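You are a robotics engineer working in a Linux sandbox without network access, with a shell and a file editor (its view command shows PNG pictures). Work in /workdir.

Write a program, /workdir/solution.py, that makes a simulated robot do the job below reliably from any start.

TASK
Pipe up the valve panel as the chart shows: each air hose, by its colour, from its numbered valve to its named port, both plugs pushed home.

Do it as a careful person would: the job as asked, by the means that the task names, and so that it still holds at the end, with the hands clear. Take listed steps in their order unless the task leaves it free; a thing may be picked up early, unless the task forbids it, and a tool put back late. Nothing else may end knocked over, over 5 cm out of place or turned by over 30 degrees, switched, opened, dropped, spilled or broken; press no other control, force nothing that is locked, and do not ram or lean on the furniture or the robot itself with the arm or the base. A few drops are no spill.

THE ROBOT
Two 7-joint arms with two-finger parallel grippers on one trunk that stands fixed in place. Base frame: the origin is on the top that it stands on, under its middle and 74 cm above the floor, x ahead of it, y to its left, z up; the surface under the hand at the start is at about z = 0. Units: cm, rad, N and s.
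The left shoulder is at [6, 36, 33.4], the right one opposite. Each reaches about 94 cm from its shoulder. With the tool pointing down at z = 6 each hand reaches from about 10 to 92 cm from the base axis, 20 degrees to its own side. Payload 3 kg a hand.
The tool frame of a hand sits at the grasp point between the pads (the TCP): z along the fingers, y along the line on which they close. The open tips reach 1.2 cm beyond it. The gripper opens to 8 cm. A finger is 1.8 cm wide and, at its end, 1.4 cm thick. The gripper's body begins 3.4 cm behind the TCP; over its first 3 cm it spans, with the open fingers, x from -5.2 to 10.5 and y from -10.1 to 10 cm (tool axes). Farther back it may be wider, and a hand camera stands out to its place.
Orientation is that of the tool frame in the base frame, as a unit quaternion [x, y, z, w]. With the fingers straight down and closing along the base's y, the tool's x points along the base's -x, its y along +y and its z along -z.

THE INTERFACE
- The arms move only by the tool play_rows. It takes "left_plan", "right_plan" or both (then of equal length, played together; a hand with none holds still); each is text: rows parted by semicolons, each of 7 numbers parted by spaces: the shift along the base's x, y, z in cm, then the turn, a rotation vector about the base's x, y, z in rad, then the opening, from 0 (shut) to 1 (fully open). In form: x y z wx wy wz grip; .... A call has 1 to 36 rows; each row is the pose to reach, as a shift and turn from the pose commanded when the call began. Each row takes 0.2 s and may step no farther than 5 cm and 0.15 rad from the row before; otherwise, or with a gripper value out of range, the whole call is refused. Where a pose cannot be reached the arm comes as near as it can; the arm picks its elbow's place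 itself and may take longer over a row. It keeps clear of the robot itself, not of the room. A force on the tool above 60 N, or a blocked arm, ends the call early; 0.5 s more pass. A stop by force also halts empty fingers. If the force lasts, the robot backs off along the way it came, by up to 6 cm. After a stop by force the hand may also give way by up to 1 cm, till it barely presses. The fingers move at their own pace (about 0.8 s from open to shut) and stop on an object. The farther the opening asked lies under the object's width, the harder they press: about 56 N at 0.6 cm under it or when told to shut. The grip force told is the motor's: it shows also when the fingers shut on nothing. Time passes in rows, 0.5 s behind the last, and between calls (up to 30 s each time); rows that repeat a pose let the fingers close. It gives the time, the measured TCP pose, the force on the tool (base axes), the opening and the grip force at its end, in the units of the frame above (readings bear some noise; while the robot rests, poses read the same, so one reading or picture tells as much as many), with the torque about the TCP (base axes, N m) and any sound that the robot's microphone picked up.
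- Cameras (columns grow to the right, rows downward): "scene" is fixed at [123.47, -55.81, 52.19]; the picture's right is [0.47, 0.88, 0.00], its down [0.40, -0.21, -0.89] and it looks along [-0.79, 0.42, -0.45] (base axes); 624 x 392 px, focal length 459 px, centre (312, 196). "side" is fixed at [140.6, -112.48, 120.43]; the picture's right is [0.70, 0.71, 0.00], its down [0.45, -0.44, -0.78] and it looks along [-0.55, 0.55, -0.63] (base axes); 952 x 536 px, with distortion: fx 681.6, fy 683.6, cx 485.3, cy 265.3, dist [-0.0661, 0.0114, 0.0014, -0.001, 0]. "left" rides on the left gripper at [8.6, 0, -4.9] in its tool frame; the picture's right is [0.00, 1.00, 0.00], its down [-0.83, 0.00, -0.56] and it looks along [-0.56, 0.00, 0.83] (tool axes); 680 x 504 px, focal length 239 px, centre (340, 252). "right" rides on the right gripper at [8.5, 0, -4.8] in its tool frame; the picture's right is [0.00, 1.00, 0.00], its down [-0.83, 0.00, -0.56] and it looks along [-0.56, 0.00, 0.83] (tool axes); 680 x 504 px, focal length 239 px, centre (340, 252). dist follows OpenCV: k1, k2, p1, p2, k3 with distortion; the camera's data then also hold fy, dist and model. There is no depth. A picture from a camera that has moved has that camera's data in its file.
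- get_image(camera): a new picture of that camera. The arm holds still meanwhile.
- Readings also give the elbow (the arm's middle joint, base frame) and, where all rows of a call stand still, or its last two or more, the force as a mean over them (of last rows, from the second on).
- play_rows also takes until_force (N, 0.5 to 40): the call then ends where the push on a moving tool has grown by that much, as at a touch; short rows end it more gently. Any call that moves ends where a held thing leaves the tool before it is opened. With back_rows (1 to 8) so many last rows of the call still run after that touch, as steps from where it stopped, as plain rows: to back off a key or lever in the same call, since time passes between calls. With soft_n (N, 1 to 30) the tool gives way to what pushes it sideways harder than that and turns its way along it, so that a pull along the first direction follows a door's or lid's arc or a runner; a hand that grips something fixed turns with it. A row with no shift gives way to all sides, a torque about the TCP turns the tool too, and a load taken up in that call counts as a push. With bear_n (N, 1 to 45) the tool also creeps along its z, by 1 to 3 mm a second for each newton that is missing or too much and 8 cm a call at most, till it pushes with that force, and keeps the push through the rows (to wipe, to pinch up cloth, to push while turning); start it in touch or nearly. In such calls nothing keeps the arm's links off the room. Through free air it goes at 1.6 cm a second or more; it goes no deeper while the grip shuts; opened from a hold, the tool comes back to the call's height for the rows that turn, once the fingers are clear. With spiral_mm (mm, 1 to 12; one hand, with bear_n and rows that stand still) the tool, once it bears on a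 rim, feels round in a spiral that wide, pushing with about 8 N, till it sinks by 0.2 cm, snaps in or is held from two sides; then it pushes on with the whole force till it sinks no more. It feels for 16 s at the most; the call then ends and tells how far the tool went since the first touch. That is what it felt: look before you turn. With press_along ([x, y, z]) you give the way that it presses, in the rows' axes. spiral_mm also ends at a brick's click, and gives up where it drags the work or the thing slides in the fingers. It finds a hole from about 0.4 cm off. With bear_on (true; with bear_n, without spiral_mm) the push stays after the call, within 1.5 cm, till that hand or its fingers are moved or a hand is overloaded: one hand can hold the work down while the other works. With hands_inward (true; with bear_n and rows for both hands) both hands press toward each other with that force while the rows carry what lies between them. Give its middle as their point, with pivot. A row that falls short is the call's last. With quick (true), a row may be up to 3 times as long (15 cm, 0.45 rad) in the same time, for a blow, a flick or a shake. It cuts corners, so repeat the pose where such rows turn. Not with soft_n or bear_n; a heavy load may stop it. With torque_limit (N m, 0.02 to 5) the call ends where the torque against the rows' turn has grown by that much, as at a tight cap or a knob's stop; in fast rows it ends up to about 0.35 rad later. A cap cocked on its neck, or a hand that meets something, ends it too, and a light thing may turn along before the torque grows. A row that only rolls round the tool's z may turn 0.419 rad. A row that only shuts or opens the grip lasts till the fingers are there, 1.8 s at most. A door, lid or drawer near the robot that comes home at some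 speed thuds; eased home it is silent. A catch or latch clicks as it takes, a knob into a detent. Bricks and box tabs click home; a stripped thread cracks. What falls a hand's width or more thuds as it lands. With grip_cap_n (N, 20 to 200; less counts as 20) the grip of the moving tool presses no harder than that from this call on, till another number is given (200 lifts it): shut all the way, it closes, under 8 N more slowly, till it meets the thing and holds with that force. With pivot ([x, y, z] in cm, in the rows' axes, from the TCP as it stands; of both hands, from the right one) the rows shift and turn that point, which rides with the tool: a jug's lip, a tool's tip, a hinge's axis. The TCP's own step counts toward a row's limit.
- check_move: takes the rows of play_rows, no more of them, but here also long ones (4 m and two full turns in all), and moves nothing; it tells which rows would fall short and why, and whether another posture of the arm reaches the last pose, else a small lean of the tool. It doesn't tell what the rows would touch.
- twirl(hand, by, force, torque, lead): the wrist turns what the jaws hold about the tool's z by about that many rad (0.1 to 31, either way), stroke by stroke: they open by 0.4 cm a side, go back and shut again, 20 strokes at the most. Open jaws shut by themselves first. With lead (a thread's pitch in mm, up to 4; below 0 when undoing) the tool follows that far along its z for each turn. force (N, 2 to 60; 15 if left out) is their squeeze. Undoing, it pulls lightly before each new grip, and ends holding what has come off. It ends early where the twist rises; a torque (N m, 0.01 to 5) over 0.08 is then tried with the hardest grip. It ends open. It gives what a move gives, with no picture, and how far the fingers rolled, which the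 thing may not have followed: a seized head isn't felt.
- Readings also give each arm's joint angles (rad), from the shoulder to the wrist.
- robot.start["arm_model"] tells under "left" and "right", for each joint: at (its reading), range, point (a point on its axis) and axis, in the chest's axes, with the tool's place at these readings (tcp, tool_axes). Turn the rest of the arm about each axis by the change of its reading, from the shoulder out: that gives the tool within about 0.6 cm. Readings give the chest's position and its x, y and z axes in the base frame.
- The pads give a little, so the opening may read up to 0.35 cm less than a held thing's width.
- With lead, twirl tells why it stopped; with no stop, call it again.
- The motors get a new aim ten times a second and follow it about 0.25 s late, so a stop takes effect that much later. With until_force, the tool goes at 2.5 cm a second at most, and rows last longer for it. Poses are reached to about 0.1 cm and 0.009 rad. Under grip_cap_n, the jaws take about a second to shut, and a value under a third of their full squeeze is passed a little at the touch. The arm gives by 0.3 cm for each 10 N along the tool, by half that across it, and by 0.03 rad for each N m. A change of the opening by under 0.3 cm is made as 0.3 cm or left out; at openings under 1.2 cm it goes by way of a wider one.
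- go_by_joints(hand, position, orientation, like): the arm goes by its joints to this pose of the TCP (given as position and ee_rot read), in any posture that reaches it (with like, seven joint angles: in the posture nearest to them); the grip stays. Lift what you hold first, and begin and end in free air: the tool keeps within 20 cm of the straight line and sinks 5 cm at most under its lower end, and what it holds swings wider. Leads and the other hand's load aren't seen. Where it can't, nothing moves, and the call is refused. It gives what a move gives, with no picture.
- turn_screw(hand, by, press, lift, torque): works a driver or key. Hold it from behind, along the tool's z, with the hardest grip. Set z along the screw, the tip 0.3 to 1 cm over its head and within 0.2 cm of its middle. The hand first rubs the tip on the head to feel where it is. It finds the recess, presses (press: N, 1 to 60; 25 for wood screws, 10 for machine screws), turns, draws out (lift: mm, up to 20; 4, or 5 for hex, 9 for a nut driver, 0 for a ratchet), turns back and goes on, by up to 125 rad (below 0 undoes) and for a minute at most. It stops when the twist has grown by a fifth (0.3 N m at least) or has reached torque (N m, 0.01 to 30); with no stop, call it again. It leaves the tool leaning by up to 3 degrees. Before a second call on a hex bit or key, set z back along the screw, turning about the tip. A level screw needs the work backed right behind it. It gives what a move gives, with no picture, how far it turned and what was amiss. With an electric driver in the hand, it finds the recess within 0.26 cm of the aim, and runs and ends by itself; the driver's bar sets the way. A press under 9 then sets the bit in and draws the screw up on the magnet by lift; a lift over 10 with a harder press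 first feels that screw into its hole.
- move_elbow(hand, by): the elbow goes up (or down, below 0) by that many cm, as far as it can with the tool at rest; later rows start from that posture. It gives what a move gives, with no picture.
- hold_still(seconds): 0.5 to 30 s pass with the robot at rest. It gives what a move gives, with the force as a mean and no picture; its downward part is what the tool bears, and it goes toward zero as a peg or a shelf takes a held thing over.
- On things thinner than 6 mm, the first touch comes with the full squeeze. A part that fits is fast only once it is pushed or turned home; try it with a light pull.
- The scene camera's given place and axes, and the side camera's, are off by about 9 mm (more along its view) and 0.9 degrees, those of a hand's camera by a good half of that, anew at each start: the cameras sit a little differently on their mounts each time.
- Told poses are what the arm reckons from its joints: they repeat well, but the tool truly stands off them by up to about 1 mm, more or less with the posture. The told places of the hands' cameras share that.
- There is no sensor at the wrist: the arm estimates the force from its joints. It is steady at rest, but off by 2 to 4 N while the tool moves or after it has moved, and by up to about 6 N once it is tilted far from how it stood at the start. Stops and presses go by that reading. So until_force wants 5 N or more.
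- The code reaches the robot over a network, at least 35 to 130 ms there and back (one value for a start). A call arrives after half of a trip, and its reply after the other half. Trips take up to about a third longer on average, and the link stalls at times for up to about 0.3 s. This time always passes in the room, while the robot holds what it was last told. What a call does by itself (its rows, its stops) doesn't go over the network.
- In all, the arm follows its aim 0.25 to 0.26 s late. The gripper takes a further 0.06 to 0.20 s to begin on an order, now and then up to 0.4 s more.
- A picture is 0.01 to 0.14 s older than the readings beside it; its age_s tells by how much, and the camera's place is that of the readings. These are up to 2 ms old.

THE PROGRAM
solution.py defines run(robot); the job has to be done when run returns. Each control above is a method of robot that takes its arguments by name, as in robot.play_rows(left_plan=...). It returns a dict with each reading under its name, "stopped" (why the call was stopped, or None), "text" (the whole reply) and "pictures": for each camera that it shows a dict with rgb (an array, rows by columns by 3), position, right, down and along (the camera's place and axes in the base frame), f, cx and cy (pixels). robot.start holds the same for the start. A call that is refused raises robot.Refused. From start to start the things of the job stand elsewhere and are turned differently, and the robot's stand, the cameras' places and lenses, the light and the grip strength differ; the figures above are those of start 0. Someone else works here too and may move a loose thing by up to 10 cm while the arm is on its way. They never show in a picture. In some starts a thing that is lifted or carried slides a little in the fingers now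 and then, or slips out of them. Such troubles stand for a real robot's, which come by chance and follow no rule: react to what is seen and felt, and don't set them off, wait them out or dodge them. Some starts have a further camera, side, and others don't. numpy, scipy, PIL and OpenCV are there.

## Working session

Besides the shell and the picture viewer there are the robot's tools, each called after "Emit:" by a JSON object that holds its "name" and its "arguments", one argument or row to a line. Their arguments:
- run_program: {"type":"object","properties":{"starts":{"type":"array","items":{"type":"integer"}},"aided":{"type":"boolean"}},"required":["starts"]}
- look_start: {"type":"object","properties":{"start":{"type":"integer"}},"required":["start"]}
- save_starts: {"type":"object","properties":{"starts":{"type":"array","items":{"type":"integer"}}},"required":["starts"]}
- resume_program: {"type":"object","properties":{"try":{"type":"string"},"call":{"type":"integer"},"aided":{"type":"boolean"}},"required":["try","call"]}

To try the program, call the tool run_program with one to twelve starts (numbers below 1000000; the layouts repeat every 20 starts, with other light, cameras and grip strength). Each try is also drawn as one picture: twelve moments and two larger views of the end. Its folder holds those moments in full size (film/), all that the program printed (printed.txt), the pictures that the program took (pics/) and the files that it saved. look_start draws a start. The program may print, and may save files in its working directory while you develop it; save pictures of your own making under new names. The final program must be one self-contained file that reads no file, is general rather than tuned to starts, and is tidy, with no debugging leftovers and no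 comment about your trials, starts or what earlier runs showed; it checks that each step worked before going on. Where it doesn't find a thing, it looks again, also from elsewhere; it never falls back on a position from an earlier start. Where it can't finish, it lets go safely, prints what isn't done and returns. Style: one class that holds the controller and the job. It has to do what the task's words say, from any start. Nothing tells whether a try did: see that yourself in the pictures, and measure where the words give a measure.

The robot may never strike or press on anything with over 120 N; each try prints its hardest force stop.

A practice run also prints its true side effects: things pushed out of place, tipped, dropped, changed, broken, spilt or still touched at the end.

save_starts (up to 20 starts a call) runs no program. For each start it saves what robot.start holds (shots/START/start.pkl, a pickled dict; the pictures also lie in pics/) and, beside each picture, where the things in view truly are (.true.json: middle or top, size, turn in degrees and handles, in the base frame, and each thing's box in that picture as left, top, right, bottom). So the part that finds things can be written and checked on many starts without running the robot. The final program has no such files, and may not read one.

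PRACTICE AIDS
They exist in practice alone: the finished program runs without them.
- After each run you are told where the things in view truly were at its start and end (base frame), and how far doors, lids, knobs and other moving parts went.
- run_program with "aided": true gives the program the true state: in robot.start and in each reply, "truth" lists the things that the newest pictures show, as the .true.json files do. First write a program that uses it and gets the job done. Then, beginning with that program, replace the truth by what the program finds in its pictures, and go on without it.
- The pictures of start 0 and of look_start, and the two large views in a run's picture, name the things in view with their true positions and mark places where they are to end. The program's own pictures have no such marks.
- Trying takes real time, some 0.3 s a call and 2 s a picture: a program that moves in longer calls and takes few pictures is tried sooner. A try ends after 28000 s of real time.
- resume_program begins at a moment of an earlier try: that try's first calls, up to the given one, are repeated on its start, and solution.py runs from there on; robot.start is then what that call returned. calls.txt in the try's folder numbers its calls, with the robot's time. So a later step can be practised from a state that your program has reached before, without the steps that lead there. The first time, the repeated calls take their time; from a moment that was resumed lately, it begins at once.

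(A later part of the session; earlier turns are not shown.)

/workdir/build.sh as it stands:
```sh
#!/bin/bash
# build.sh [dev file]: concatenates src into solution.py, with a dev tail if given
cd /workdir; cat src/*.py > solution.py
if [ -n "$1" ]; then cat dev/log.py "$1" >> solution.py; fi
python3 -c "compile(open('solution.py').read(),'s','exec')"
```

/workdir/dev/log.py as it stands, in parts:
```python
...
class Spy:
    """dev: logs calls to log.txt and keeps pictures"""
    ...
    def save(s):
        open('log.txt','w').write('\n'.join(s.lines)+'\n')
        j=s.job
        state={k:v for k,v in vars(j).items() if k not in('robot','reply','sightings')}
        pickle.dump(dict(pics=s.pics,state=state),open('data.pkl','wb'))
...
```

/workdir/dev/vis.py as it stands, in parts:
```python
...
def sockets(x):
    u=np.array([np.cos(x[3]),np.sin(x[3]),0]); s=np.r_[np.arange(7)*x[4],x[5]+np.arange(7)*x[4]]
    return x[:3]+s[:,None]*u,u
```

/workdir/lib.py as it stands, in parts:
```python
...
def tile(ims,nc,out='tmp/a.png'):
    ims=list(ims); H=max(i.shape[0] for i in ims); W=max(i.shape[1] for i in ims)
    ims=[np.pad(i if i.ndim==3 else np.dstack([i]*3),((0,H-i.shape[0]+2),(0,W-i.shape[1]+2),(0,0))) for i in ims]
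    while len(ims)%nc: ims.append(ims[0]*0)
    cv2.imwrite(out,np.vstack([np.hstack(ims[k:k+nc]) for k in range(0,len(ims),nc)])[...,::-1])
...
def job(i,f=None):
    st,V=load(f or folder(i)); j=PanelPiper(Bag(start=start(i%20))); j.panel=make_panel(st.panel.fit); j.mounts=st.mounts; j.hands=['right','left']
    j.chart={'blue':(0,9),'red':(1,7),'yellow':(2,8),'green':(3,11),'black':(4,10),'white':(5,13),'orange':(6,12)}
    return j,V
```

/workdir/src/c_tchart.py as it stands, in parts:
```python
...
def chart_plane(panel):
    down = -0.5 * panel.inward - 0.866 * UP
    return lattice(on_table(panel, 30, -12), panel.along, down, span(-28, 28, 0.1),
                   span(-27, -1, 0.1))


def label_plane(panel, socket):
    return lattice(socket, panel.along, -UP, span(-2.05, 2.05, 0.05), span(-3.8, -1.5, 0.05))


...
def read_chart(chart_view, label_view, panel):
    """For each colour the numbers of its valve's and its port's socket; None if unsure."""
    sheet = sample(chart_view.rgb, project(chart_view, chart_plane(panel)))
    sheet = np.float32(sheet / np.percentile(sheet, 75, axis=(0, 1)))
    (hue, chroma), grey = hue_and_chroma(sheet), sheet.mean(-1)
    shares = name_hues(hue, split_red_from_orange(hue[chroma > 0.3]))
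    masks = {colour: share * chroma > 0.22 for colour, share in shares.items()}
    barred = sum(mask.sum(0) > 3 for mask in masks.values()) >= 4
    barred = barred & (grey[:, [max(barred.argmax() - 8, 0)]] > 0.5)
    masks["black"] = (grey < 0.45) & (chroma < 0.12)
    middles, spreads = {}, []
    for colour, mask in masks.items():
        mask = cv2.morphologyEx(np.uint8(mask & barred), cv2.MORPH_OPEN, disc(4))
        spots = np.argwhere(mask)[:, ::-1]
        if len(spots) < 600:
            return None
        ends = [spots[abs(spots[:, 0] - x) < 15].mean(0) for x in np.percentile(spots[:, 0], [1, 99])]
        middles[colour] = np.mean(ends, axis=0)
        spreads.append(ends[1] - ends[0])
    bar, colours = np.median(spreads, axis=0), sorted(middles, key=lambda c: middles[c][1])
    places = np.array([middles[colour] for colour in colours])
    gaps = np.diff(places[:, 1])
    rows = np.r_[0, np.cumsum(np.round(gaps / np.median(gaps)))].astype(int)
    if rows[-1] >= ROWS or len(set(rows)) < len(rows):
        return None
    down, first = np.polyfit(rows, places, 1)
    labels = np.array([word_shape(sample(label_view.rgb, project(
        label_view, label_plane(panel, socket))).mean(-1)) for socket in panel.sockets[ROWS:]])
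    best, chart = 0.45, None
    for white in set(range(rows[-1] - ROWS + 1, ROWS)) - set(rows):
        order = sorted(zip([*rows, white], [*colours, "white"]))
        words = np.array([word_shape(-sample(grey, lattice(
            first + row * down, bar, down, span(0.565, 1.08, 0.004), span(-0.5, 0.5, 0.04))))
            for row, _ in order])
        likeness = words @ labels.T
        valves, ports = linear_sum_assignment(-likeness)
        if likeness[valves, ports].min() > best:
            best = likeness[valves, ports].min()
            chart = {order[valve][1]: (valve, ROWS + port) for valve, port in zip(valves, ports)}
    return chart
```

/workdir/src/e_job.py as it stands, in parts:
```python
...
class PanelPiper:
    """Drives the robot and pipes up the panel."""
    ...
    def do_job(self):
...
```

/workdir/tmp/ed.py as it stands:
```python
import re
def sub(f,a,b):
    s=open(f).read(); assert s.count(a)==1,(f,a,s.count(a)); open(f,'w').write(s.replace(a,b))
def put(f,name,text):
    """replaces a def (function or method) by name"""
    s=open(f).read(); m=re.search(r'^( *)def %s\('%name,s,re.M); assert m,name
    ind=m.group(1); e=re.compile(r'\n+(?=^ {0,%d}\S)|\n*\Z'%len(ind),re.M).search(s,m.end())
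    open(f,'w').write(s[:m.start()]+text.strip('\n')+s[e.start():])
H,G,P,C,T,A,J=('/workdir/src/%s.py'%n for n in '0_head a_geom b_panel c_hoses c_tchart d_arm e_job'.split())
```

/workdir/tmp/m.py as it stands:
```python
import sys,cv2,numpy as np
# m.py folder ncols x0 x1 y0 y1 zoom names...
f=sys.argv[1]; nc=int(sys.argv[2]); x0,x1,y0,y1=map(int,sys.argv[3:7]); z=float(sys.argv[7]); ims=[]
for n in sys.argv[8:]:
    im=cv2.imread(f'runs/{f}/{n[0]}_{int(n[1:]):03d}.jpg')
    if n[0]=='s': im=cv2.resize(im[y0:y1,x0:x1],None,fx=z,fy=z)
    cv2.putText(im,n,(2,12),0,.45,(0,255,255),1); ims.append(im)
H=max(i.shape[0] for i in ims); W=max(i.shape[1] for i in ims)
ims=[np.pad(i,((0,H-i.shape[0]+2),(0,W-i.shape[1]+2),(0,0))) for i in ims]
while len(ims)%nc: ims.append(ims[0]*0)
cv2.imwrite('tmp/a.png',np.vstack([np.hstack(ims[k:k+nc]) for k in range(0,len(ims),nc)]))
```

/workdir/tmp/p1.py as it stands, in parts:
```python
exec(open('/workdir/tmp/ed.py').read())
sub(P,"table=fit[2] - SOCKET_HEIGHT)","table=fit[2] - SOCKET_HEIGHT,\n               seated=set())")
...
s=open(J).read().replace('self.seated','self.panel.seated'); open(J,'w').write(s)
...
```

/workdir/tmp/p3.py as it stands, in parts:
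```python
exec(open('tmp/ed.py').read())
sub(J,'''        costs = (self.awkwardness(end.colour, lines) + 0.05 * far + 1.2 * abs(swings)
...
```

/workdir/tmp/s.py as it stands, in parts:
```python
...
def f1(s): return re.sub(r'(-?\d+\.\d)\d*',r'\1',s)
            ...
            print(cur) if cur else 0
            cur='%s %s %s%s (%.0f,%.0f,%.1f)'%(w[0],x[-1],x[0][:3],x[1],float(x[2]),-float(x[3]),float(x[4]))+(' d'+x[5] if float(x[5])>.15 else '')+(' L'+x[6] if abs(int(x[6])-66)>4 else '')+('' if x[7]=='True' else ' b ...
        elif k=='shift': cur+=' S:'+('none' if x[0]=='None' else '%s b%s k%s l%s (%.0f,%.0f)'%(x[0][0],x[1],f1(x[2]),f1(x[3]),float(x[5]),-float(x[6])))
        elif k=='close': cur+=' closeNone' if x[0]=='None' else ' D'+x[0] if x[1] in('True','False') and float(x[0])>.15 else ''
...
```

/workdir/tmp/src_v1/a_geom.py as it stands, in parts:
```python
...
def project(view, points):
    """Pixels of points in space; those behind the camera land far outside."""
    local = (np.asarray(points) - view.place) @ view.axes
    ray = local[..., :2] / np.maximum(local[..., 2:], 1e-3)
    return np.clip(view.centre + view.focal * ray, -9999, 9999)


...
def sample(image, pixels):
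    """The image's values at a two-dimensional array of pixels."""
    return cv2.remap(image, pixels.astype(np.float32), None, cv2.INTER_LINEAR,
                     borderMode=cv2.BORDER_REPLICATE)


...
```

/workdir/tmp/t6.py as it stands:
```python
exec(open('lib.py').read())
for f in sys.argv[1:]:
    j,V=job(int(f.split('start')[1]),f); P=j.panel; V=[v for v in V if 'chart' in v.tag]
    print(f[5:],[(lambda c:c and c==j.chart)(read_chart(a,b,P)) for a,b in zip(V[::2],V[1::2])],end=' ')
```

```bash
cd /workdir && sleep 20; cat tmp/o1; cat > tmp/t.py <<'E'
exec(open('lib.py').read())
j,V=job(4,'runs/011_start4'); P=j.panel; V=[v for v in V if 'chart' in v.tag]
ims=[sample(v.rgb,project(v,chart_plane(P))) for v in V[:4:2]]
ims+=[np.hstack([sample(v.rgb,project(v,label_plane(P,s))) for s in P.sockets[7:]]) for v in V[1:4:2]]
tile(ims,2)
src=open('src/c_tchart.py').read().replace('    gaps = np.diff','    print(colours,places.round().tolist(),bar)\n    gaps = np.diff').replace('        if likeness[valves, ports].min() > best','        print(likeness[valves,ports])\n        if likeness[valves, ports].min() > best').replace('        if len(spots) < 600','        print(colour,len(spots),end=" ")\n        if len(spots) < 600')
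exec(src); read_chart(V[0],V[1],P); read_chart(V[2],V[3],P)
E
python3 tmp/t.py
```

```text
13 10 bla(1,2)S57/-0.8 c33>(24,6) 1s r0 bla(64,4)S0/0.0 c11>(71,12) 0s r0 r0 l0 r0 r0 r0 r0 r2 r0 red(55,32)S23/0.0 c10>(41,16) 1s whi(66,29)S0/0.0 c1>(70,19) 2s
14 11 bla(53,3)S57/1.1 c43>(44,4) 1s yel(3,8)S5/0.8 c4>(7,11) 1s ora(6,4)S12/-1.1 c9>(12,11) 1s bla(-9,1)S0/0.0 c14>(-3,8) 0s r0 r3 l0 r0 l0 r0 red(52,24)S5/0.0 c4>(59,14) 2s r2 r0 r0
18 12 bla(58,2)S34/1.1 c18>(49,10) 1s bla(-3,1)S0/0.4 c12>(-11,17) 0s yel(4,8)S5/-0.8 c6>(2,13) 1s r0 r1 r5 r0 r0 r0 l0 r1 l0 red(66,29)S5/0.0 c7>(54,8) 2s whi(74,20)S19/0.0 c7>(51,22) 2s
17 14 bla(51,1)S34/1.1 c20>(38,10) 0s yel(-2,9)S0/0.4 c7>(-9,10) 1s yel(60,6)S7/0.4 c10>(67,13) 1s ora(61,8)S7/0.4 c8>(67,12) 1s r0 l0 r0 r2 whi(1,28)S0/-0.4 c6>(3,19) 2s red(52,29)S7/0.0 c4>(65,12) 2
red 0 red 4399 orange 5076 yellow 5264 green 3326 blue 4305 black 3592 ['blue', 'red', 'yellow', 'green', 'black', 'orange'] [[178.0, 38.0], [178.0, 67.0], [177.0, 95.0], [177.0, 124.0], [177.0, 153.0], [177.0, 210.0]] [218.259   1.881]
[0.726 0.869 0.926 0.814 0.818 0.752 0.053]
```

View /workdir/tmp/a.png

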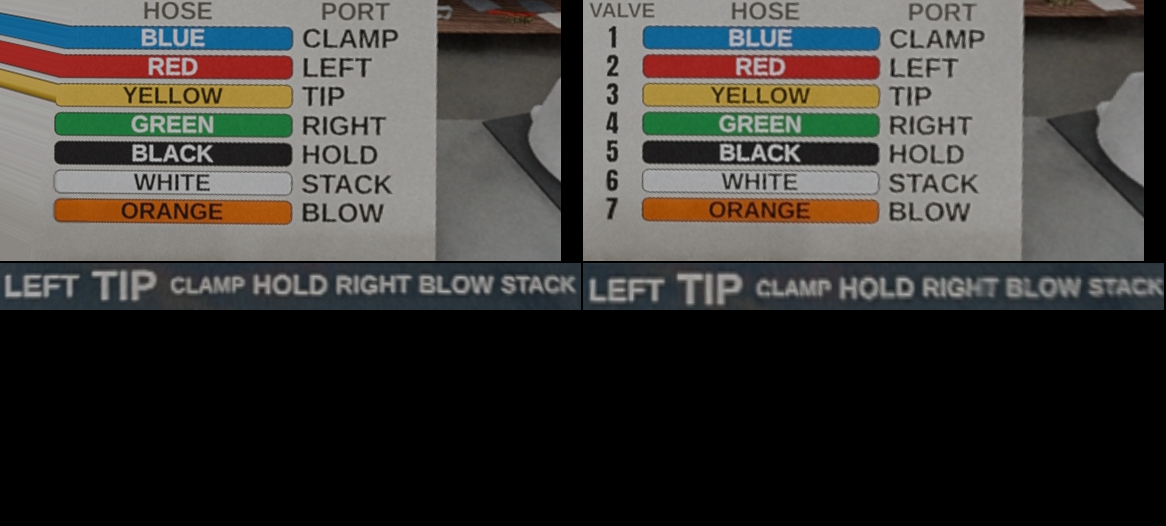

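```bash
cd /workdir && python3 - <<'E'
exec(open('tmp/ed.py').read())
sub(T,'barred = barred & (grey[:, [max(barred.argmax() - 8, 0)]] > 0.5)','barred = barred & (grey[:, [min(4 - barred[::-1].argmax(), -1)]] > 0.6)')
E
python3 tmp/t6.py runs/011*; cat > dev/full.py <<'E'
CAP=1900
def run(robot):
    spy=Spy(robot); j=spy.job=PanelPiper(spy); t=time.process_time()
    try:
        j.do_job()
    except TimeoutError: pass
    finally:
        print('seated',len(j.panel.seated),'rounds',sum('WORK' in l for l in spy.lines),'cpu',round(time.process_time()-t)); spy.save()
E
python3 - <<'E'
exec(open('/workdir/tmp/ed.py').read())
f='/workdir/tmp/s.py'
sub(f,"(%.0f,%.0f)'%(x[0][0],x[1],f1(x[2]),f1(x[3]),float(x[5]),-float(x[6])))","c%.0f (%.0f,%.0f,%s)'%(x[0][0],x[1],f1(x[2]),f1(x[3]),float(x[4]),float(x[5]),-float(x[6]),f1(x[7])))")
sub(f,"x[9][1:]) if","x[9][1:]+('' if x[11]=='0' else 'R')) if")
E
./build.sh dev/full.py
```

```text
011_start0 [True, True, True, True, None] 011_start1 [True, True] 011_start12 [True] 011_start13 [True] 011_start14 [True] 011_start16 [True, True, True, True] 011_start3 [True, True, True] 011_start4 [True, None, True, None, None] 011_start5 [True, True, True, None, None] 011_start8 [True, True] 
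```

Emit:
{"name": "run_program", "arguments": {
  "starts": [0,4,5,3,13,8,1,14,2,7],
  "aided": true
}}

```text
start 0: the program ran to its end; ended at 1056 s after 492 calls; force stops 0; side effects: none; picture: runs/013_start0/film.png
truly, at the start (base frame, cm): blue air hose middle [56.4, -13.7, 0.4]; blue hose plug middle [28.4, -7.1, 1.3], turned 91.0 degrees; blue hose plug middle [85.1, -17.2, 0.7], turned 36.0 degrees; red air hose middle [42.5, -22.5, 0.3]; red hose plug middle [11.4, -16.2, 0.7], turned -65.0 degrees; red hose plug middle [73.6, -28.7, 0.7], turned 157.0 degrees; yellow air hose middle [40.9, 1.5, 0.3]; yellow hose plug middle [9.7, 4.9, 0.7], turned -73.0 degrees; yellow hose plug middle [72.0, -4.1, 0.7], turned -113.0 degrees; green air hose middle [47.2, -19.5, 0.3]; green hose plug middle [16.1, -15.8, 0.7], turned -38.0 degrees; green hose plug middle [77.6, -19.9, 0.7], turned -65.0 degrees; black air hose middle [51.6, -6.1, 0.3]; black hose plug middle [22.7, 2.5, 0.7], turned 34.0 degrees; black hose plug middle [82.7, -6.5, 0.7], turned -47.0 degrees; white air hose middle [48.1, -23.1, 0.5]
truly, at the end (base frame, cm): blue air hose middle [42.6, -8.8, 1.4]; blue hose plug middle [23.9, 5.9, 4.0], turned 7.0 degrees; blue hose plug middle [65.9, -1.3, 4.0], turned -61.0 degrees; red air hose middle [43.6, -11.6, 1.7]; red hose plug middle [28.0, 5.3, 4.0], turned -18.0 degrees; red hose plug middle [57.6, 0.1, 4.0], turned -11.0 degrees; yellow air hose middle [47.3, -11.1, 2.3]; yellow hose plug middle [32.2, 4.6, 4.0], turned 170.0 degrees; yellow hose plug middle [61.7, -0.6, 4.0], turned 171.0 degrees; green air hose middle [51.8, -12.0, 1.6]; green hose plug middle [36.3, 3.9, 4.0], turned -109.0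 degrees; green hose plug middle [74.1, -2.7, 4.0], turned -41.0 degrees; black air hose middle [49.1, -6.4, 1.8]; black hose plug middle [40.4, 3.1, 4.0], turned -10.0 degrees; black hose plug middle [70.0, -2.0, 4.0], turned -32.0 degrees; white air hose middle [60.2, -13.7, 1.6]
seated 14 rounds 24 cpu 54

start 4: the program ran to its end; ended at 1910 s after 910 calls; force stops 0; side effects: none; picture: runs/013_start4/film.png
truly, at the start (base frame, cm): blue air hose middle [42.8, -12.0, 0.0]; blue hose plug middle [72.8, -22.4, 0.3], turned -1.0 degrees; blue hose plug middle [12.8, -1.7, 0.3], turned -4.0 degrees; red air hose middle [46.0, 4.4, 0.0]; red hose plug middle [77.4, 1.6, 0.3], turned 63.0 degrees; red hose plug middle [15.2, 11.3, 0.3], turned -47.0 degrees; yellow air hose middle [63.4, -16.7, 0.1]; yellow hose plug middle [91.1, -29.5, 0.3], turned -62.0 degrees; yellow hose plug middle [32.5, -15.3, 0.3], turned -170.0 degrees; green air hose middle [61.1, -5.5, 0.3]; green hose plug middle [91.0, -15.7, 0.3], turned 46.0 degrees; green hose plug middle [31.2, 4.6, 0.3], turned -32.0 degrees; black air hose middle [49.2, -12.7, 0.2]; black hose plug middle [80.0, -17.8, 0.3], turned -91.0 degrees; black hose plug middle [18.2, -7.6, 0.3], turned 40.0 degrees; white air hose middle [46.4, 0.3, 0.0]
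truly, at the end (base frame, cm): blue air hose middle [61.8, -12.7, 2.5]; blue hose plug middle [80.3, -26.5, 3.6], turned 167.0 degrees; blue hose plug middle [38.8, -17.1, 3.6], turned 166.0 degrees; red air hose middle [51.5, 11.6, 1.6]; red hose plug middle [58.1, 35.5, -10.5], turned -114.0 degrees; red hose plug middle [46.9, -18.9, 3.6], turned -1.0 degrees; yellow air hose middle [57.4, -9.7, 4.0]; yellow hose plug middle [72.1, -24.6, 3.7], turned 131.0 degrees; yellow hose plug middle [42.8, -18.0, 3.6], turned 145.0 degrees; green air hose middle [51.5, -6.4, 1.1]; green hose plug middle [68.0, -23.7, 3.6], turned -67.0 degrees; green hose plug middle [30.6, -15.3, 3.6], turned 50.0 degrees; black air hose middle [62.8, 6.8, 3.9]; black hose plug middle [63.9, -22.7, 3.6], turned 168.0 degrees; black hose plug middle [69.2, 32.5, -7.1], turned -13.0 degrees; white air hose middle [47.2, -6.5, 3.8]
seated 12 rounds 58 cpu 138

start 5: the program ran to its end; ended at 1263 s after 599 calls; force stops 1, the hardest at 87 N; side effects: none; picture: runs/013_start5/film.png
truly, at the start (base frame, cm): blue air hose middle [39.0, -15.0, -0.4]; blue hose plug middle [7.8, -9.9, -0.1], turned 161.0 degrees; blue hose plug middle [69.9, -21.8, -0.1], turned -107.0 degrees; red air hose middle [50.5, -32.7, -0.4]; red hose plug middle [25.4, -15.6, 0.0], turned -33.0 degrees; red hose plug middle [78.4, -34.3, -0.1], turned -83.0 degrees; yellow air hose middle [54.1, -11.2, -0.4]; yellow hose plug middle [25.0, -1.3, -0.1], turned 29.0 degrees; yellow hose plug middle [84.1, -17.7, -0.1], turned 59.0 degrees; green air hose middle [48.4, -17.1, -0.3]; green hose plug middle [17.5, -10.6, -0.1], turned -166.0 degrees; green hose plug middle [79.1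, -24.6, -0.1], turned 180.0 degrees; black air hose middle [42.7, -4.5, -0.4]; black hose plug middle [13.4, 2.9, -0.1], turned -71.0 degrees; black hose plug middle [72.3, -8.8, -0.1], turned -93.0 degrees; white air hose middle [44.9, -23.6, -0.4]
truly, at the end (base frame, cm): blue air hose middle [39.2, -12.1, 1.1]; blue hose plug middle [19.5, 5.1, 3.2], turned 39.0 degrees; blue hose plug middle [60.9, -4.9, 3.2], turned -49.0 degrees; red air hose middle [35.3, -13.9, 1.1]; red hose plug middle [23.6, 4.1, 3.2], turned 0.0 degrees; red hose plug middle [52.8, -2.7, 3.2], turned 14.0 degrees; yellow air hose middle [42.6, -13.4, 0.9]; yellow hose plug middle [27.7, 3.1, 3.2], turned 68.0 degrees; yellow hose plug middle [56.9, -3.7, 3.2], turned 114.0 degrees; green air hose middle [48.5, -15.1, 1.1]; green hose plug middle [31.8, 2.2, 3.2], turned 49.0 degrees; green hose plug middle [69.1, -6.7, 3.2], turned 172.0 degrees; black air hose middle [45.6, -16.3, 1.1]; black hose plug middle [35.9, 1.2, 3.2], turned -13.0 degrees; black hose plug middle [65.1, -5.6, 3.2], turned -48.0 degrees; white air hose middle [54.6, -16.6, 1.1]
seated 14 rounds 35 cpu 90

start 3: the program ran to its end; ended at 1329 s after 607 calls; force stops 0; side effects: none; picture: runs/013_start3/film.png
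truly, at the start (base frame, cm): blue air hose middle [29.0, -16.6, -0.2]; blue hose plug middle [25.8, 13.8, 0.1], turned -152.0 degrees; blue hose plug middle [37.7, -46.7, 0.1], turned -14.0 degrees; red air hose middle [18.9, 10.0, -0.3]; red hose plug middle [23.9, 40.9, 0.1], turned -171.0 degrees; red hose plug middle [17.1, -20.9, 0.1], turned 171.0 degrees; yellow air hose middle [36.0, 7.3, -0.2]; yellow hose plug middle [41.4, 38.6, 0.1], turned 31.0 degrees; yellow hose plug middle [28.6, -23.4, 0.1], turned -112.0 degrees; green air hose middle [28.4, 4.3, -0.3]; green hose plug middle [32.6, 34.4, 0.1], turned -47.0 degrees; green hose plug middle [23.3, -26.5, 0.1], turned -175.0 degrees; black air hose middle [38.2, -4.4, -0.2]; black hose plug middle [35.1, 23.8, 0.1], turned -49.0 degrees; black hose plug middle [37.2, -33.7, 0.1], turned -138.0 degrees; white air hose middle [22.4, -6.2, -0.3]
truly, at the end (base frame, cm): blue air hose middle [30.7, 3.4, 1.4]; blue hose plug middle [44.5, 24.8, 3.3], turned 86.0 degrees; blue hose plug middle [41.0, -17.7, 3.3], turned -135.0 degrees; red air hose middle [28.3, 7.7, 1.2]; red hose plug middle [44.1, 20.6, 3.4], turned -164.0 degrees; red hose plug middle [41.7, -9.3, 3.3], turned 157.0 degrees; yellow air hose middle [30.4, 6.1, 0.9]; yellow hose plug middle [43.8, 16.4, 3.4], turned -96.0 degrees; yellow hose plug middle [41.3, -13.5, 3.3], turned 173.0 degrees; green air hose middle [29.0, -6.1, 0.8]; green hose plug middle [43.5, 12.2, 3.3], turned -58.0 degrees; green hose plug middle [40.3, -26.0, 3.3], turned -123.0 degrees; black air hose middle [27.1, -6.4, 1.3]; black hose plug middle [43.1, 8.0, 3.3], turned -90.0 degrees; black hose plug middle [40.6, -21.9, 3.4], turned 86.0 degrees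; white air hose middle [29.4, -11.5, 1.3]
seated 14 rounds 29 cpu 80

start 13: the program ran to its end; ended at 1022 s after 443 calls; force stops 0; side effects: none; picture: runs/013_start13/film.png
truly, at the start (base frame, cm): blue air hose middle [39.0, -0.8, -0.2]; blue hose plug middle [29.9, 28.1, 0.1], turned -135.0 degrees; blue hose plug middle [38.1, -32.0, 0.1], turned 3.0 degrees; red air hose middle [16.2, -9.9, -0.2]; red hose plug middle [17.4, 17.1, 0.1], turned -62.0 degrees; red hose plug middle [17.5, -39.2, 0.1], turned -42.0 degrees; yellow air hose middle [34.9, -12.0, -0.2]; yellow hose plug middle [35.3, 17.3, 0.1], turned -37.0 degrees; yellow hose plug middle [37.1, -42.9, 0.1], turned -157.0 degrees; green air hose middle [27.3, -4.6, -0.2]; green hose plug middle [22.2, 26.3, 0.1], turned -17.0 degrees; green hose plug middle [31.9, -35.7, 0.1], turned -140.0 degrees; black air hose middle [43.5, -13.4, -0.2]; black hose plug middle [39.6, 18.1, 0.1], turned -98.0 degrees; black hose plug middle [46.6, -44.9, 0.1], turned -3.0 degrees; white air hose middle [22.3, -19.5, -0.2]
truly, at the end (base frame, cm): blue air hose middle [32.2, -3.5, 0.8]; blue hose plug middle [41.0, 19.7, 3.4], turned 153.0 degrees; blue hose plug middle [47.2, -22.4, 3.4], turned -87.0 degrees; red air hose middle [32.0, -0.9, 1.7]; red hose plug middle [41.6, 15.6, 3.4], turned -43.0 degrees; red hose plug middle [46.0, -14.1, 3.5], turned -14.0 degrees; yellow air hose middle [30.4, -7.5, 0.9]; yellow hose plug middle [42.2, 11.5, 3.4], turned 52.0 degrees; yellow hose plug middle [46.6, -18.2, 3.4], turned -96.0 degrees; green air hose middle [32.2, -11.8, 1.6]; green hose plug middle [42.8, 7.3, 3.4], turned -15.0 degrees; green hose plug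 middle [48.3, -30.7, 3.4], turned 157.0 degrees; black air hose middle [32.0, -16.7, 1.2]; black hose plug middle [43.4, 3.1, 3.4], turned -81.0 degrees; black hose plug middle [47.8, -26.5, 3.4], turned -81.0 degrees; white air hose middle [33.3, -21.4, 1.5]
seated 14 rounds 18 cpu 55

start 8: the program ran to its end; ended at 1912 s after 934 calls; force stops 0; side effects: none; picture: runs/013_start8/film.png
truly, at the start (base frame, cm): blue air hose middle [43.4, 5.6, -0.2]; blue hose plug middle [52.5, 35.7, 0.1], turned -44.0 degrees; blue hose plug middle [36.1, -25.1, 0.1], turned 15.0 degrees; red air hose middle [12.6, 7.0, -0.2]; red hose plug middle [25.4, 34.3, 0.1], turned -56.0 degrees; red hose plug middle [0.6, -21.1, 0.1], turned -47.0 degrees; yellow air hose middle [39.1, -0.1, 0.1]; yellow hose plug middle [39.3, 27.0, 0.2], turned -41.0 degrees; yellow hose plug middle [25.5, -27.3, 0.1], turned -59.0 degrees; green air hose middle [19.5, 5.5, -0.2]; green hose plug middle [35.1, 32.2, 0.1], turned -17.0 degrees; green hose plug middle [16.9, -23.2, 0.1], turned -140.0 degrees; black air hose middle [38.1, -1.9, -0.2]; black hose plug middle [44.7, 29.1, 0.1], turned 49.0 degrees; black hose plug middle [31.4, -32.9, 0.1], turned 101.0 degrees; white air hose middle [23.6, 14.1, -0.1]
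truly, at the end (base frame, cm): blue air hose middle [36.3, 10.5, 1.0]; blue hose plug middle [49.6, 27.7, 3.4], turned -152.0 degrees; blue hose plug middle [26.1, -10.8, 0.6], turned -23.0 degrees; red air hose middle [33.7, 9.6, 2.4]; red hose plug middle [48.6, 23.6, 3.4], turned -68.0 degrees; red hose plug middle [43.9, 7.1, 1.0], turned 59.0 degrees; yellow air hose middle [30.0, 4.8, 1.0]; yellow hose plug middle [47.7, 19.5, 3.4], turned -57.0 degrees; yellow hose plug middle [41.2, -9.8, 3.4], turned 175.0 degrees; green air hose middle [29.1, -1.0, 1.8]; green hose plug middle [46.8, 15.4, 3.4], turned 77.0 degrees; green hose plug middle [38.4, -22.1, 3.4], turned -164.0 degrees; black air hose middle [28.9, 0.2, 1.1]; black hose plug middle [45.9, 11.3, 3.4], turned -84.0 degrees; black hose plug middle [39.4, -18.0, 3.4], turned 90.0 degrees; white air hose middle [26.6, -6.5, 1.6]
seated 11 rounds 45 cpu 115

start 1: the program ran to its end; ended at 1902 s after 913 calls; force stops 0; side effects: none; picture: runs/013_start1/film.png
truly, at the start (base frame, cm): blue air hose middle [33.5, -12.4, -0.5]; blue hose plug middle [25.5, 18.3, -0.2], turned 130.0 degrees; blue hose plug middle [41.4, -43.1, -0.2], turned -58.0 degrees; red air hose middle [23.8, -12.3, -0.4]; red hose plug middle [10.8, 16.0, -0.2], turned -85.0 degrees; red hose plug middle [33.6, -42.4, -0.2], turned 122.0 degrees; yellow air hose middle [38.9, 2.7, -0.5]; yellow hose plug middle [36.4, 34.3, -0.2], turned -42.0 degrees; yellow hose plug middle [41.4, -28.8, -0.2], turned 180.0 degrees; green air hose middle [23.4, -6.6, -0.2]; green hose plug middle [21.1, 24.1, -0.2], turned -155.0 degrees; green hose plug middle [27.6, -35.6, -0.2], turned -47.0 degrees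; black air hose middle [33.5, -5.9, -0.4]; black hose plug middle [31.0, 25.2, -0.2], turned -22.0 degrees; black hose plug middle [38.7, -37.1, -0.2], turned -85.0 degrees; white air hose middle [19.3, -5.6, -0.5]
truly, at the end (base frame, cm): blue air hose middle [28.2, 0.1, 0.6]; blue hose plug middle [39.2, 25.5, 3.1], turned -84.0 degrees; blue hose plug middle [27.3, -30.0, -0.1], turned -73.0 degrees; red air hose middle [28.2, 0.3, 1.2]; red hose plug middle [39.6, 21.3, 3.1], turned -52.0 degrees; red hose plug middle [42.7, -8.5, 3.1], turned -143.0 degrees; yellow air hose middle [28.6, 0.0, 0.7]; yellow hose plug middle [40.0, 17.2, 3.1], turned -9.0 degrees; yellow hose plug middle [43.1, -12.7, 3.1], turned -102.0 degrees; green air hose middle [29.7, -8.7, 1.0]; green hose plug middle [40.5, 13.0, 3.1], turned 54.0 degrees; green hose plug middle [44.4, -25.2, 3.1], turned -175.0 degrees; black air hose middle [30.5, -10.3, 0.8]; black hose plug middle [40.9, 8.8, 3.1], turned 79.0 degrees; black hose plug middle [44.0, -21.1, 3.1], turned 163.0 degrees; white air hose middle [29.8, -14.8, 0.9]
seated 13 rounds 41 cpu 104

start 14: the program ran to its end; ended at 1429 s after 690 calls; force stops 0; side effects: vp hose yellow a on the floor; vp hose yellow b on the floor; picture: runs/013_start14/film.png
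truly, at the start (base frame, cm): blue air hose middle [30.3, -12.7, -0.5]; blue hose plug middle [25.4, 17.4, -0.2], turned -1.0 degrees; blue hose plug middle [33.3, -43.1, -0.2], turned 0.0 degrees; red air hose middle [22.0, -12.6, -0.5]; red hose plug middle [18.9, 18.0, -0.2], turned 110.0 degrees; red hose plug middle [25.3, -42.7, -0.2], turned -147.0 degrees; yellow air hose middle [38.6, -23.2, -0.5]; yellow hose plug middle [32.9, 7.9, -0.2], turned 102.0 degrees; yellow hose plug middle [39.2, -54.2, -0.2], turned 18.0 degrees; green air hose middle [30.7, -21.3, -0.4]; green hose plug middle [25.8, 9.7, -0.2], turned -111.0 degrees; green hose plug middle [32.5, -52.7, -0.2], turned 24.0 degrees; black air hose middle [42.1, -9.1, -0.5]; black hose plug middle [37.5, 22.2, -0.2], turned 136.0 degrees; black hose plug middle [46.6, -40.4, -0.2], turned 142.0 degrees; white air hose middle [26.3, -27.4, -0.4]
truly, at the end (base frame, cm): blue air hose middle [31.6, -10.8, 0.6]; blue hose plug middle [40.1, 13.2, 3.1], turned -141.0 degrees; blue hose plug middle [47.2, -28.8, 3.1], turned -124.0 degrees; red air hose middle [29.4, -10.4, 1.1]; red hose plug middle [40.8, 9.0, 3.1], turned -35.0 degrees; red hose plug middle [45.8, -20.6, 3.1], turned -174.0 degrees; yellow air hose middle [56.9, 68.0, -74.4]; yellow hose plug middle [55.9, 88.1, -74.2], turned -151.0 degrees; yellow hose plug middle [72.2, 75.4, -74.2], turned 74.0 degrees; green air hose middle [32.0, -19.3, 0.9]; green hose plug middle [42.2, 0.8, 3.1], turned 99.0 degrees; green hose plug middle [48.5, -37.1, 3.1], turned 99.0 degrees; black air hose middle [31.1, -16.5, 1.0]; black hose plug middle [42.8, -3.4, 3.1], turned -136.0 degrees; black hose plug middle [47.8, -33.0, 3.1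], turned 40.0 degrees; white air hose middle [33.3, -27.9, 0.9]
Not plugged in: the yellow hose at its valve, the yellow hose at its port (found no way to finish).
seated 12 rounds 41 cpu 123

start 2: the program ran to its end; ended at 1388 s after 635 calls; force stops 0; side effects: none; picture: runs/013_start2/film.png
truly, at the start (base frame, cm): blue air hose middle [35.1, 18.4, 0.4]; blue hose plug middle [45.3, 48.2, 0.6], turned -105.0 degrees; blue hose plug middle [22.5, -10.3, 0.6], turned -113.0 degrees; red air hose middle [22.2, 22.6, 0.3]; red hose plug middle [29.4, 53.5, 0.6], turned 106.0 degrees; red hose plug middle [12.9, -7.5, 0.6], turned 56.0 degrees; yellow air hose middle [37.5, 1.5, 0.3]; yellow hose plug middle [47.3, 31.6, 0.6], turned 46.0 degrees; yellow hose plug middle [27.6, -28.7, 0.6], turned 112.0 degrees; green air hose middle [29.9, 10.2, 0.3]; green hose plug middle [35.4, 41.1, 0.6], turned -44.0 degrees; green hose plug middle [23.8, -20.2, 0.6], turned -23.0 degrees; black air hose middle [37.7, 14.2, 0.7]; black hose plug middle [45.3, 44.5, 0.6], turned 36.0 degrees; black hose plug middle [34.3, -16.8, 0.6], turned 142.0 degrees; white air hose middle [19.9, 10.2, 0.5]
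truly, at the end (base frame, cm): blue air hose middle [35.7, 18.3, 1.4]; blue hose plug middle [51.4, 37.4, 3.9], turned -40.0 degrees; blue hose plug middle [43.6, -4.4, 3.9], turned -124.0 degrees; red air hose middle [35.3, 16.5, 2.5]; red hose plug middle [50.7, 33.3, 3.9], turned 59.0 degrees; red hose plug middle [45.2, 3.8, 3.9], turned -107.0 degrees; yellow air hose middle [32.9, 18.7, 1.8]; yellow hose plug middle [49.9, 29.2, 3.9], turned 14.0 degrees; yellow hose plug middle [44.4, -0.3, 3.9], turned 80.0 degrees; green air hose middle [32.2, 7.8, 1.7]; green hose plug middle [49.1, 25.0, 3.9], turned 11.0 degrees; green hose plug middle [42.1, -12.7, 3.9], turned 86.0 degrees; black air hose middle [32.4, 10.8, 2.1]; black hose plug middle [48.2, 20.9, 3.9], turned 5.0 degrees; black hose plug middle [42.9, -8.6, 3.9], turned -101.0 degrees; white air hose middle [31.5, 2.0, 2.0]
seated 14 rounds 29 cpu 80

start 7: the program ran to its end; ended at 1349 s after 597 calls; force stops 0; side effects: none; picture: runs/013_start7/film.png
truly, at the start (base frame, cm): blue air hose middle [34.7, -27.2, 0.0]; blue hose plug middle [26.1, 1.2, 0.1], turned 0.0 degrees; blue hose plug middle [42.8, -56.3, 0.1], turned 156.0 degrees; red air hose middle [15.8, -6.8, -0.3]; red hose plug middle [15.7, 22.4, 0.1], turned -33.0 degrees; red hose plug middle [17.1, -36.5, 0.1], turned -3.0 degrees; yellow air hose middle [36.6, -6.3, -0.1]; yellow hose plug middle [37.6, 25.2, 0.1], turned 162.0 degrees; yellow hose plug middle [34.9, -37.9, 0.1], turned -89.0 degrees; green air hose middle [26.0, -15.1, -0.3]; green hose plug middle [21.8, 16.2, 0.1], turned -177.0 degrees; green hose plug middle [30.7, -46.4, 0.1], turned 9.0 degrees; black air hose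 middle [37.9, -20.0, -0.2]; black hose plug middle [34.2, 11.5, 0.1], turned -10.0 degrees; black hose plug middle [41.2, -51.5, 0.1], turned 169.0 degrees; white air hose middle [24.2, -23.5, -0.3]
truly, at the end (base frame, cm): blue air hose middle [29.8, -11.9, 1.6]; blue hose plug middle [38.5, 12.8, 3.4], turned -82.0 degrees; blue hose plug middle [43.5, -29.5, 3.3], turned -84.0 degrees; red air hose middle [28.3, -12.8, 1.2]; red hose plug middle [39.0, 8.6, 3.3], turned 48.0 degrees; red hose plug middle [42.5, -21.2, 3.4], turned 128.0 degrees; yellow air hose middle [27.3, -9.0, 0.8]; yellow hose plug middle [39.5, 4.5, 3.4], turned 83.0 degrees; yellow hose plug middle [43.0, -25.3, 3.4], turned 142.0 degrees; green air hose middle [29.1, -18.2, 1.0]; green hose plug middle [40.0, 0.3, 3.4], turned -26.0 degrees; green hose plug middle [44.4, -37.8, 3.4], turned -129.0 degrees; black air hose middle [33.6, -15.1, 1.9]; black hose plug middle [40.4, -3.9, 3.4], turned -86.0 degrees; black hose plug middle [43.9, -33.7, 3.4], turned 104.0 degrees; white air hose middle [29.9, -26.7, 1.0]
seated 14 rounds 29 cpu 74
```

```bash
cd /workdir; rm -rf runs/013*/pics; python3 tmp/s.py 013_start14 013_start4 | cut -c1-130
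```

```text
== 013_start14
55 t84 bla10 (54,3,-1.5) S:r b57 k1.1 l0.6 c43 (1,25,-1.0) w0.0
67 t108 yel2 (4,9,1.6) S:l b5 k0.8 l-0.3 c5 (3,6,-1.0) cannot follow
77 t129 ora6 (7,5,1.5) S:l b9 k-0.8 l0.6 c10 (3,10,-0.5) closeNone
83 t140 bla10 (53,3,-1.6) S:r b57 k1.1 l0.6 c47 (-6,18,-1.5) w0.3
104 t184 yel2 (4,9,1.6) S:l b7 k0.8 l-0.3 c6 (3,6,-0.5) closeNone
115 t204 ora6 (7,5,1.5) S:r b12 k-1.1 l-0.3 c10 (4,13,-0.5) closeNone
127 t226 bla10 (41,5,-1.3) S:r b28 k0 l0.0 c18 (4,6,-1.5) w0.6
146 t263 gre3 (6,12,1.0) r.32 w1.4 f0.8 P20/0.025/0 OK
167 t302 bla10 (37,5,-0.3) r.32 w1.4 f0.9 P20/0.025/0 OK
189 t349 yel2 (4,9,1.6) S:l b5 k0.8 l-0.3 c12 (-2,4,0.0) cannot follow
200 t368 blu9 (55,17,-1.9) l.38 w1.4 f0.9 P20/0.025/0 OK
220 t411 ora6 (7,5,1.5) S:r b19 k0.8 l0.6 c17 (-11,23,-1.5) w0.5
238 t462 ora12 (47,8,-1.1) S:r b0 k0.4 l0.3 c7 (18,6,0.0) cannot follow
245 t474 yel8 (44,12,-1.2) l.32 h0.7 w0.0
263 t508 ora12 (47,8,-1.1) d0.22 S:l b15 k-0.4 l0.0 c12 (5,5,-0.5) closeNone
269 t524 ora12 (47,8,-1.1) d0.21 S:r b0 k0.4 l0.3 c13 (8,7,0.0) cannot follow
280 t546 yel8 (44,12,-1.2) blk l.32 S:l b12 k0 l0.0 c14 (5,5,0.0) closeNone
291 t570 whi5 (5,22,1.5) l.32 w1.4 f1.4 OK
309 t617 yel2 (16,1,1.2) S:l b15 k0 l0.0 c12 (5,8,-1.5) closeNone
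315 t632 ora6 (24,2,-0.2) d0.16 l.70 D0.19 z1.13 p-0.06 h3.0 w2.3
328 t650 yel2 (17,1,1.1) S:l b12 k0.8 l-0.0 c13 (-2,10,0.0) h0.8 w0.4
342 t678 ora12 (47,7,-1.1) d0.19 S:l b23 k0 l0.0 c13 (-19,1,0.0) w0.5
358 t718 yel8 (39,2,-0.7) d0.25 S:r b28 k0 l0.3 c10 (-9,11,-1.0) closeNone
366 t736 ora12 (42,2,-0.3) d0.33 L46 S:r b12 k0.8 l-0.0 c7 (24,8,0.0) w0.3
382 t776 red7 (53,25,-1.2) S:r b5 k0 l0.6 c3 (15,-12,0.0) w0.3
399 t817 red1 (6,22,1.5) r.32 D0.21 w1.4 f0.9 P28/0.04/0 OK
420 t863 ora6 (20,13,1.8) l.70 w1.4 f0.9 P28/0.04/0 OK
445 t915 red7 (59,18,-1.4) r.32 D0.17 h0.9 w0.0
465 t950 gre11 (61,20,-1.6) r.38 h1.0 w2.3
482 t976 bla4 (-5,13,1.2) r.32 h0.5 w1.4 f1.3 OK
502 t1025 red7 (59,18,-1.5) blk r.38 S:l b19 k0 l0.0 c9 (-4,-0,1.0) w0.6
519 t1068 red7 (51,8,-1.0) S:l b12 k0 l0.0 c4 (-4,6,0.0) w0.3
534 t1104 red7 (48,13,-0.7) l.32 D0.32
540 t1117 red7 (48,13,-0.7) blk l.32 S:l b5 k0 l0.0 c3 (4,-2,0.0) w0.3
556 t1153 red7 (51,12,-0.7) l.32 D0.26 w1.4 f0.9 P20/0.025/0 OK
575 t1199 yel8 (58,17,-1.4) d0.42 L14 l.50 D0.40
581 t1214 yel8 (58,17,-1.5) d0.42 L14 blk l.50 S:r b5 k0 l0.3 c12 (8,-6,0.0) closeNone
594 t1239 gre11 (59,17,-1.4) r.38 h0.5 w1.4 f1.2 P20/0.025/0 OK
616 t1282 blu0 (-9,15,1.4) r.32 w1.4 f1.3 OK
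635 t1326 whi13 (67,21,-1.4) r.32 w1.4 f1.4 OK
656 t1370 ora12 (45,21,1.8) r.70 D0.27 h0.5 w1.4 f1.3 OK
== 013_start4
59 t94 blu0 (8,3,1.5) S:r b9 k-1.1 l-0.3 c10 (5,24,1.5) w0.4
78 t137 bla10 (64,5,-1.5) S:r b0 k-0.4 l0.0 c7 (2,25,1.5) w1.4
94 t169 yel8 (50,8,-0.8) r.32 h0.5 w1.4 f0.6 P38/0.12/0 OK
117 t216 yel2 (-8,2,1.2) S:r b9 k-0.8 l0.6 c9 (14,13,-0.5) w0.3
131 t249 ora12 (62,11,-1.4) r.32 h0.5 w1.4 f0.8 P28/0.04/0 OK
152 t307 blu9 (68,10,-1.6) r.32 w1.4 f0.4 P38/-0.04/0 OK
178 t368 gre11 (55,20,-1.6) r.32 h0.5 w1.4 f0.8 P36/0.05/0 OK
200 t421 bla4 (14,21,1.9) r.32 D0.34
206 t432 whi5 (7,23,1.6) r.32 w1.4 f0.7 P36/0.05/0 OK
228 t486 yel2 (21,4,-0.1) d0.25 L40 r.38 D0.37
234 t496 yel2 (21,4,-0.1) d0.24 L39 blk r.38 S:r b5 k0 l-0.0 c7 (-7,7,0.0) h0.5 w0.4 LOST/STOP@244 w0.46
253 t526 bla4 (13,21,1.9) blk r.32 S:r b57 k0 l0.0 c11 (-15,20,0.0) w0.4
268 t566 bla4 (14,20,1.8) L55 blk r.32 S:l b34 k0 l0.0 c7 (-8,24,0.0) w0.4
286 t612 bla4 (27,19,0.3) d0.21 L28 r.32 D0.57
293 t628 gre3 (1,15,1.3) r.32 h1.4 w2.3
305 t644 bla4 (27,19,0.3) d0.35 L27 blk r.32 S:r b12 k0 l0.0 c3 (6,-8,0.0) w0.4
320 t676 bla4 (31,14,0.5) L34 r.32 D0.21 w1.5 f0.9 P38/0.12/0 OK
341 t729 whi13 (62,18,-1.4) r.32 w1.4 f0.8 P36/0.05/0 OK
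363 t786 ora6 (2,17,1.3) r.32 h1.2 w2.3
375 t803 gre3 (1,15,1.3) blk r.32 S:r b7 k0 l0.0 c9 (4,1,-1.5) w0.8
389 t837 gre3 (7,8,0.5) r.32 w1.4 f0.5 P36/0.05/0 OK
409 t884 ora6 (1,17,1.1) blk r.32 S:r b7 k0 l0.0 c4 (14,13,-1.0) w0.4
423 t919 red7 (72,23,-1.6) r.32 w1.4 f1.0 P36/0.05/0 OK
445 t978 yel2 (25,23,-2.9) r.32 w1.5 T76 f0.4 P44/0.2/0 OK
471 t1042 blu0 (10,34,-2.9) S:l b5 k0 l0.0 c3 (16,10,0.0) w0.4
488 t1086 ora6 (7,34,2.0) l.38 z0.40 p0.10 h0.4 w1.3 f0.5 P36/0.05/0 OK
510 t1149 blu0 (27,42,-3.0) r.32R w1.4 f0.5 P36/0.05/0 OK
534 t1219 red1 (15,45,2.3) d0.54 L54 S:l b5 k0 l0.0 c2 (6,3,0.0) w0.4
552 t1259 bla10 (31,44,-3.1) d0.55 L57 S:l b5 k0 l0.0 c2 (3,6,0.0) w0.4 LOST/STOP@562 w0.49
571 t1292 red1 (24,46,2.8) d0.45 L47 S:l b0 k0 l0.0 c1 (17,7,0.0) w0.4 LOST/STOP@580 w0.49
588 t1326 bla10 (31,46,-3.1) d0.55 L57 S:l b9 k0 l0.0 c2 (10,3,0.0) w0.0
600 t1346 red1 (24,46,2.8) d0.45 L46 S:l b7 k0 l0.0 c1 (-3,2,0.0) w0.4 LOST/STOP@609 w0.46
617 t1376 red1 (25,45,2.9) d0.44 L47 blk r.32 S:l b5 k0 l0.0 c2 (14,3,0.0) w0.0
627 t1396 red1 (25,46,2.9) d0.45 L47 blk r.32 S:l b12 k-1.1 l0.0 c5 (14,4,0.0) closeNone
631 t1405 red1 (25,45,2.9) d0.45 L46 blk r.32 S:l b0 k0 l0.0 c2 (-1,4,-0.5) w0.0
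641 t1427 bla10 (30,46,-3.1) d0.57 L57 S:l b23 k0 l0.0 c4 (4,-1,0.0) w0.5
655 t1455 red1 (27,46,2.9) d0.44 L45 r.32 D0.60
664 t1473 bla10 (31,44,3.1) d0.50 L56 S:r b19 k0 l0.0 c6 (10,-1,-0.5) w0.5 LOST/STOP@674 w0.53
683 t1505 red1 (29,43,3.0) d0.45 L43 r.32 D0.61
689 t1517 bla10 (31,44,3.1) d0.51 L56 S:r b15 k0 l0.0 c4 (4,-2,0.0) w0.5
705 t1548 bla10 (33,44,3.1) d0.48 L57 S:l b12 k0 l0.0 c4 (-6,8,0.0) w0.4 LOST/STOP@719 w0.49
728 t1589 bla10 (32,44,3.1) d0.41 L58 l.32 D0.47
733 t1595 bla10 (32,45,3.1) d0.43 L59 blk l.32 S:l b9 k0 l0.0 c7 (3,3,0.0) w0.4 LOST/STOP@742 w0.44
750 t1624 bla10 (33,46,-3.1) d0.42 L58 blk l.32 S:l b5 k0 l0.0 c7 (4,2,0.0) w0.4
766 t1656 bla10 (-8,-4,0.5) d0.32 L12
766 t1656 red1 (36,46,-3.1) d0.44 L45 r.50R D0.60
775 t1673 red1 (37,44,3.1) d0.45 L44 blk r.32 S:l b0 k0 l0.0 c1 (3,3,0.0) w0.0
789 t1699 red1 (37,46,3.0) d0.43 L45 blk r.32 S:l b5 k0 l0.0 c1 (-4,-0,0.0) w0.0
801 t1719 bla10 (25,46,3.1) d0.56 L56 S:l b5 k0 l0.0 c2 (6,3,0.0) w0.0
811 t1737 red1 (37,45,3.1) d0.43 L46 blk r.32 S:l b9 k0 l0.0 c2 (-2,4,0.0) w0.0
823 t1757 red1 (37,46,3.0) d0.43 L46 blk r.32 S:l b12 k0 l0.0 c3 (-0,4,0.0) w0.0
835 t1777 red1 (37,46,3.0) d0.42 L46 blk r.32 S:l b19 k0 l0.0 c3 (4,0,0.0) w0.0
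847 t1796 bla10 (25,45,3.1) d0.56 L56 S:l b7 k0 l0.0 c2 (3,3,0.0) w0.0
857 t1815 red1 (37,46,3.0) d0.44 L46 blk r.32 S:l b15 k0 l0.0 c4 (7,0,-0.5) w0.0
869 t1835 bla10 (25,46,3.1) d0.56 L56 S:l b12 k0 l0.0 c3 (4,2,0.0) w0.0
879 t1852 red1 (37,46,3.1) d0.42 L46 blk r.32 S:l b23 k0 l0.0 c4 (4,2,-1.0) w0.0
889 t1871 bla10 (25,46,3.0) d0.55 L56 S:l b15 k0 l0.0 c4 (9,4,0.0) w0.0
899 t1889 red1 (37,44,3.1) d0.42 L45 blk r.32 S:l b0 k0 l0.0 c7 (2,7,0.0) w0.0
```

```bash
cd /workdir && python3 tmp/m.py 013_start14 3 0 867 40 330 0.62 s67 s127 s238 s366 s382 s482 s502 s519 s575; cp tmp/a.png tmp/b.png; python3 tmp/m.py 013_start4 3 0 867 0 430 0.62 s94 s253 s268 s286 s423 s534
```

```text
(no output)
```

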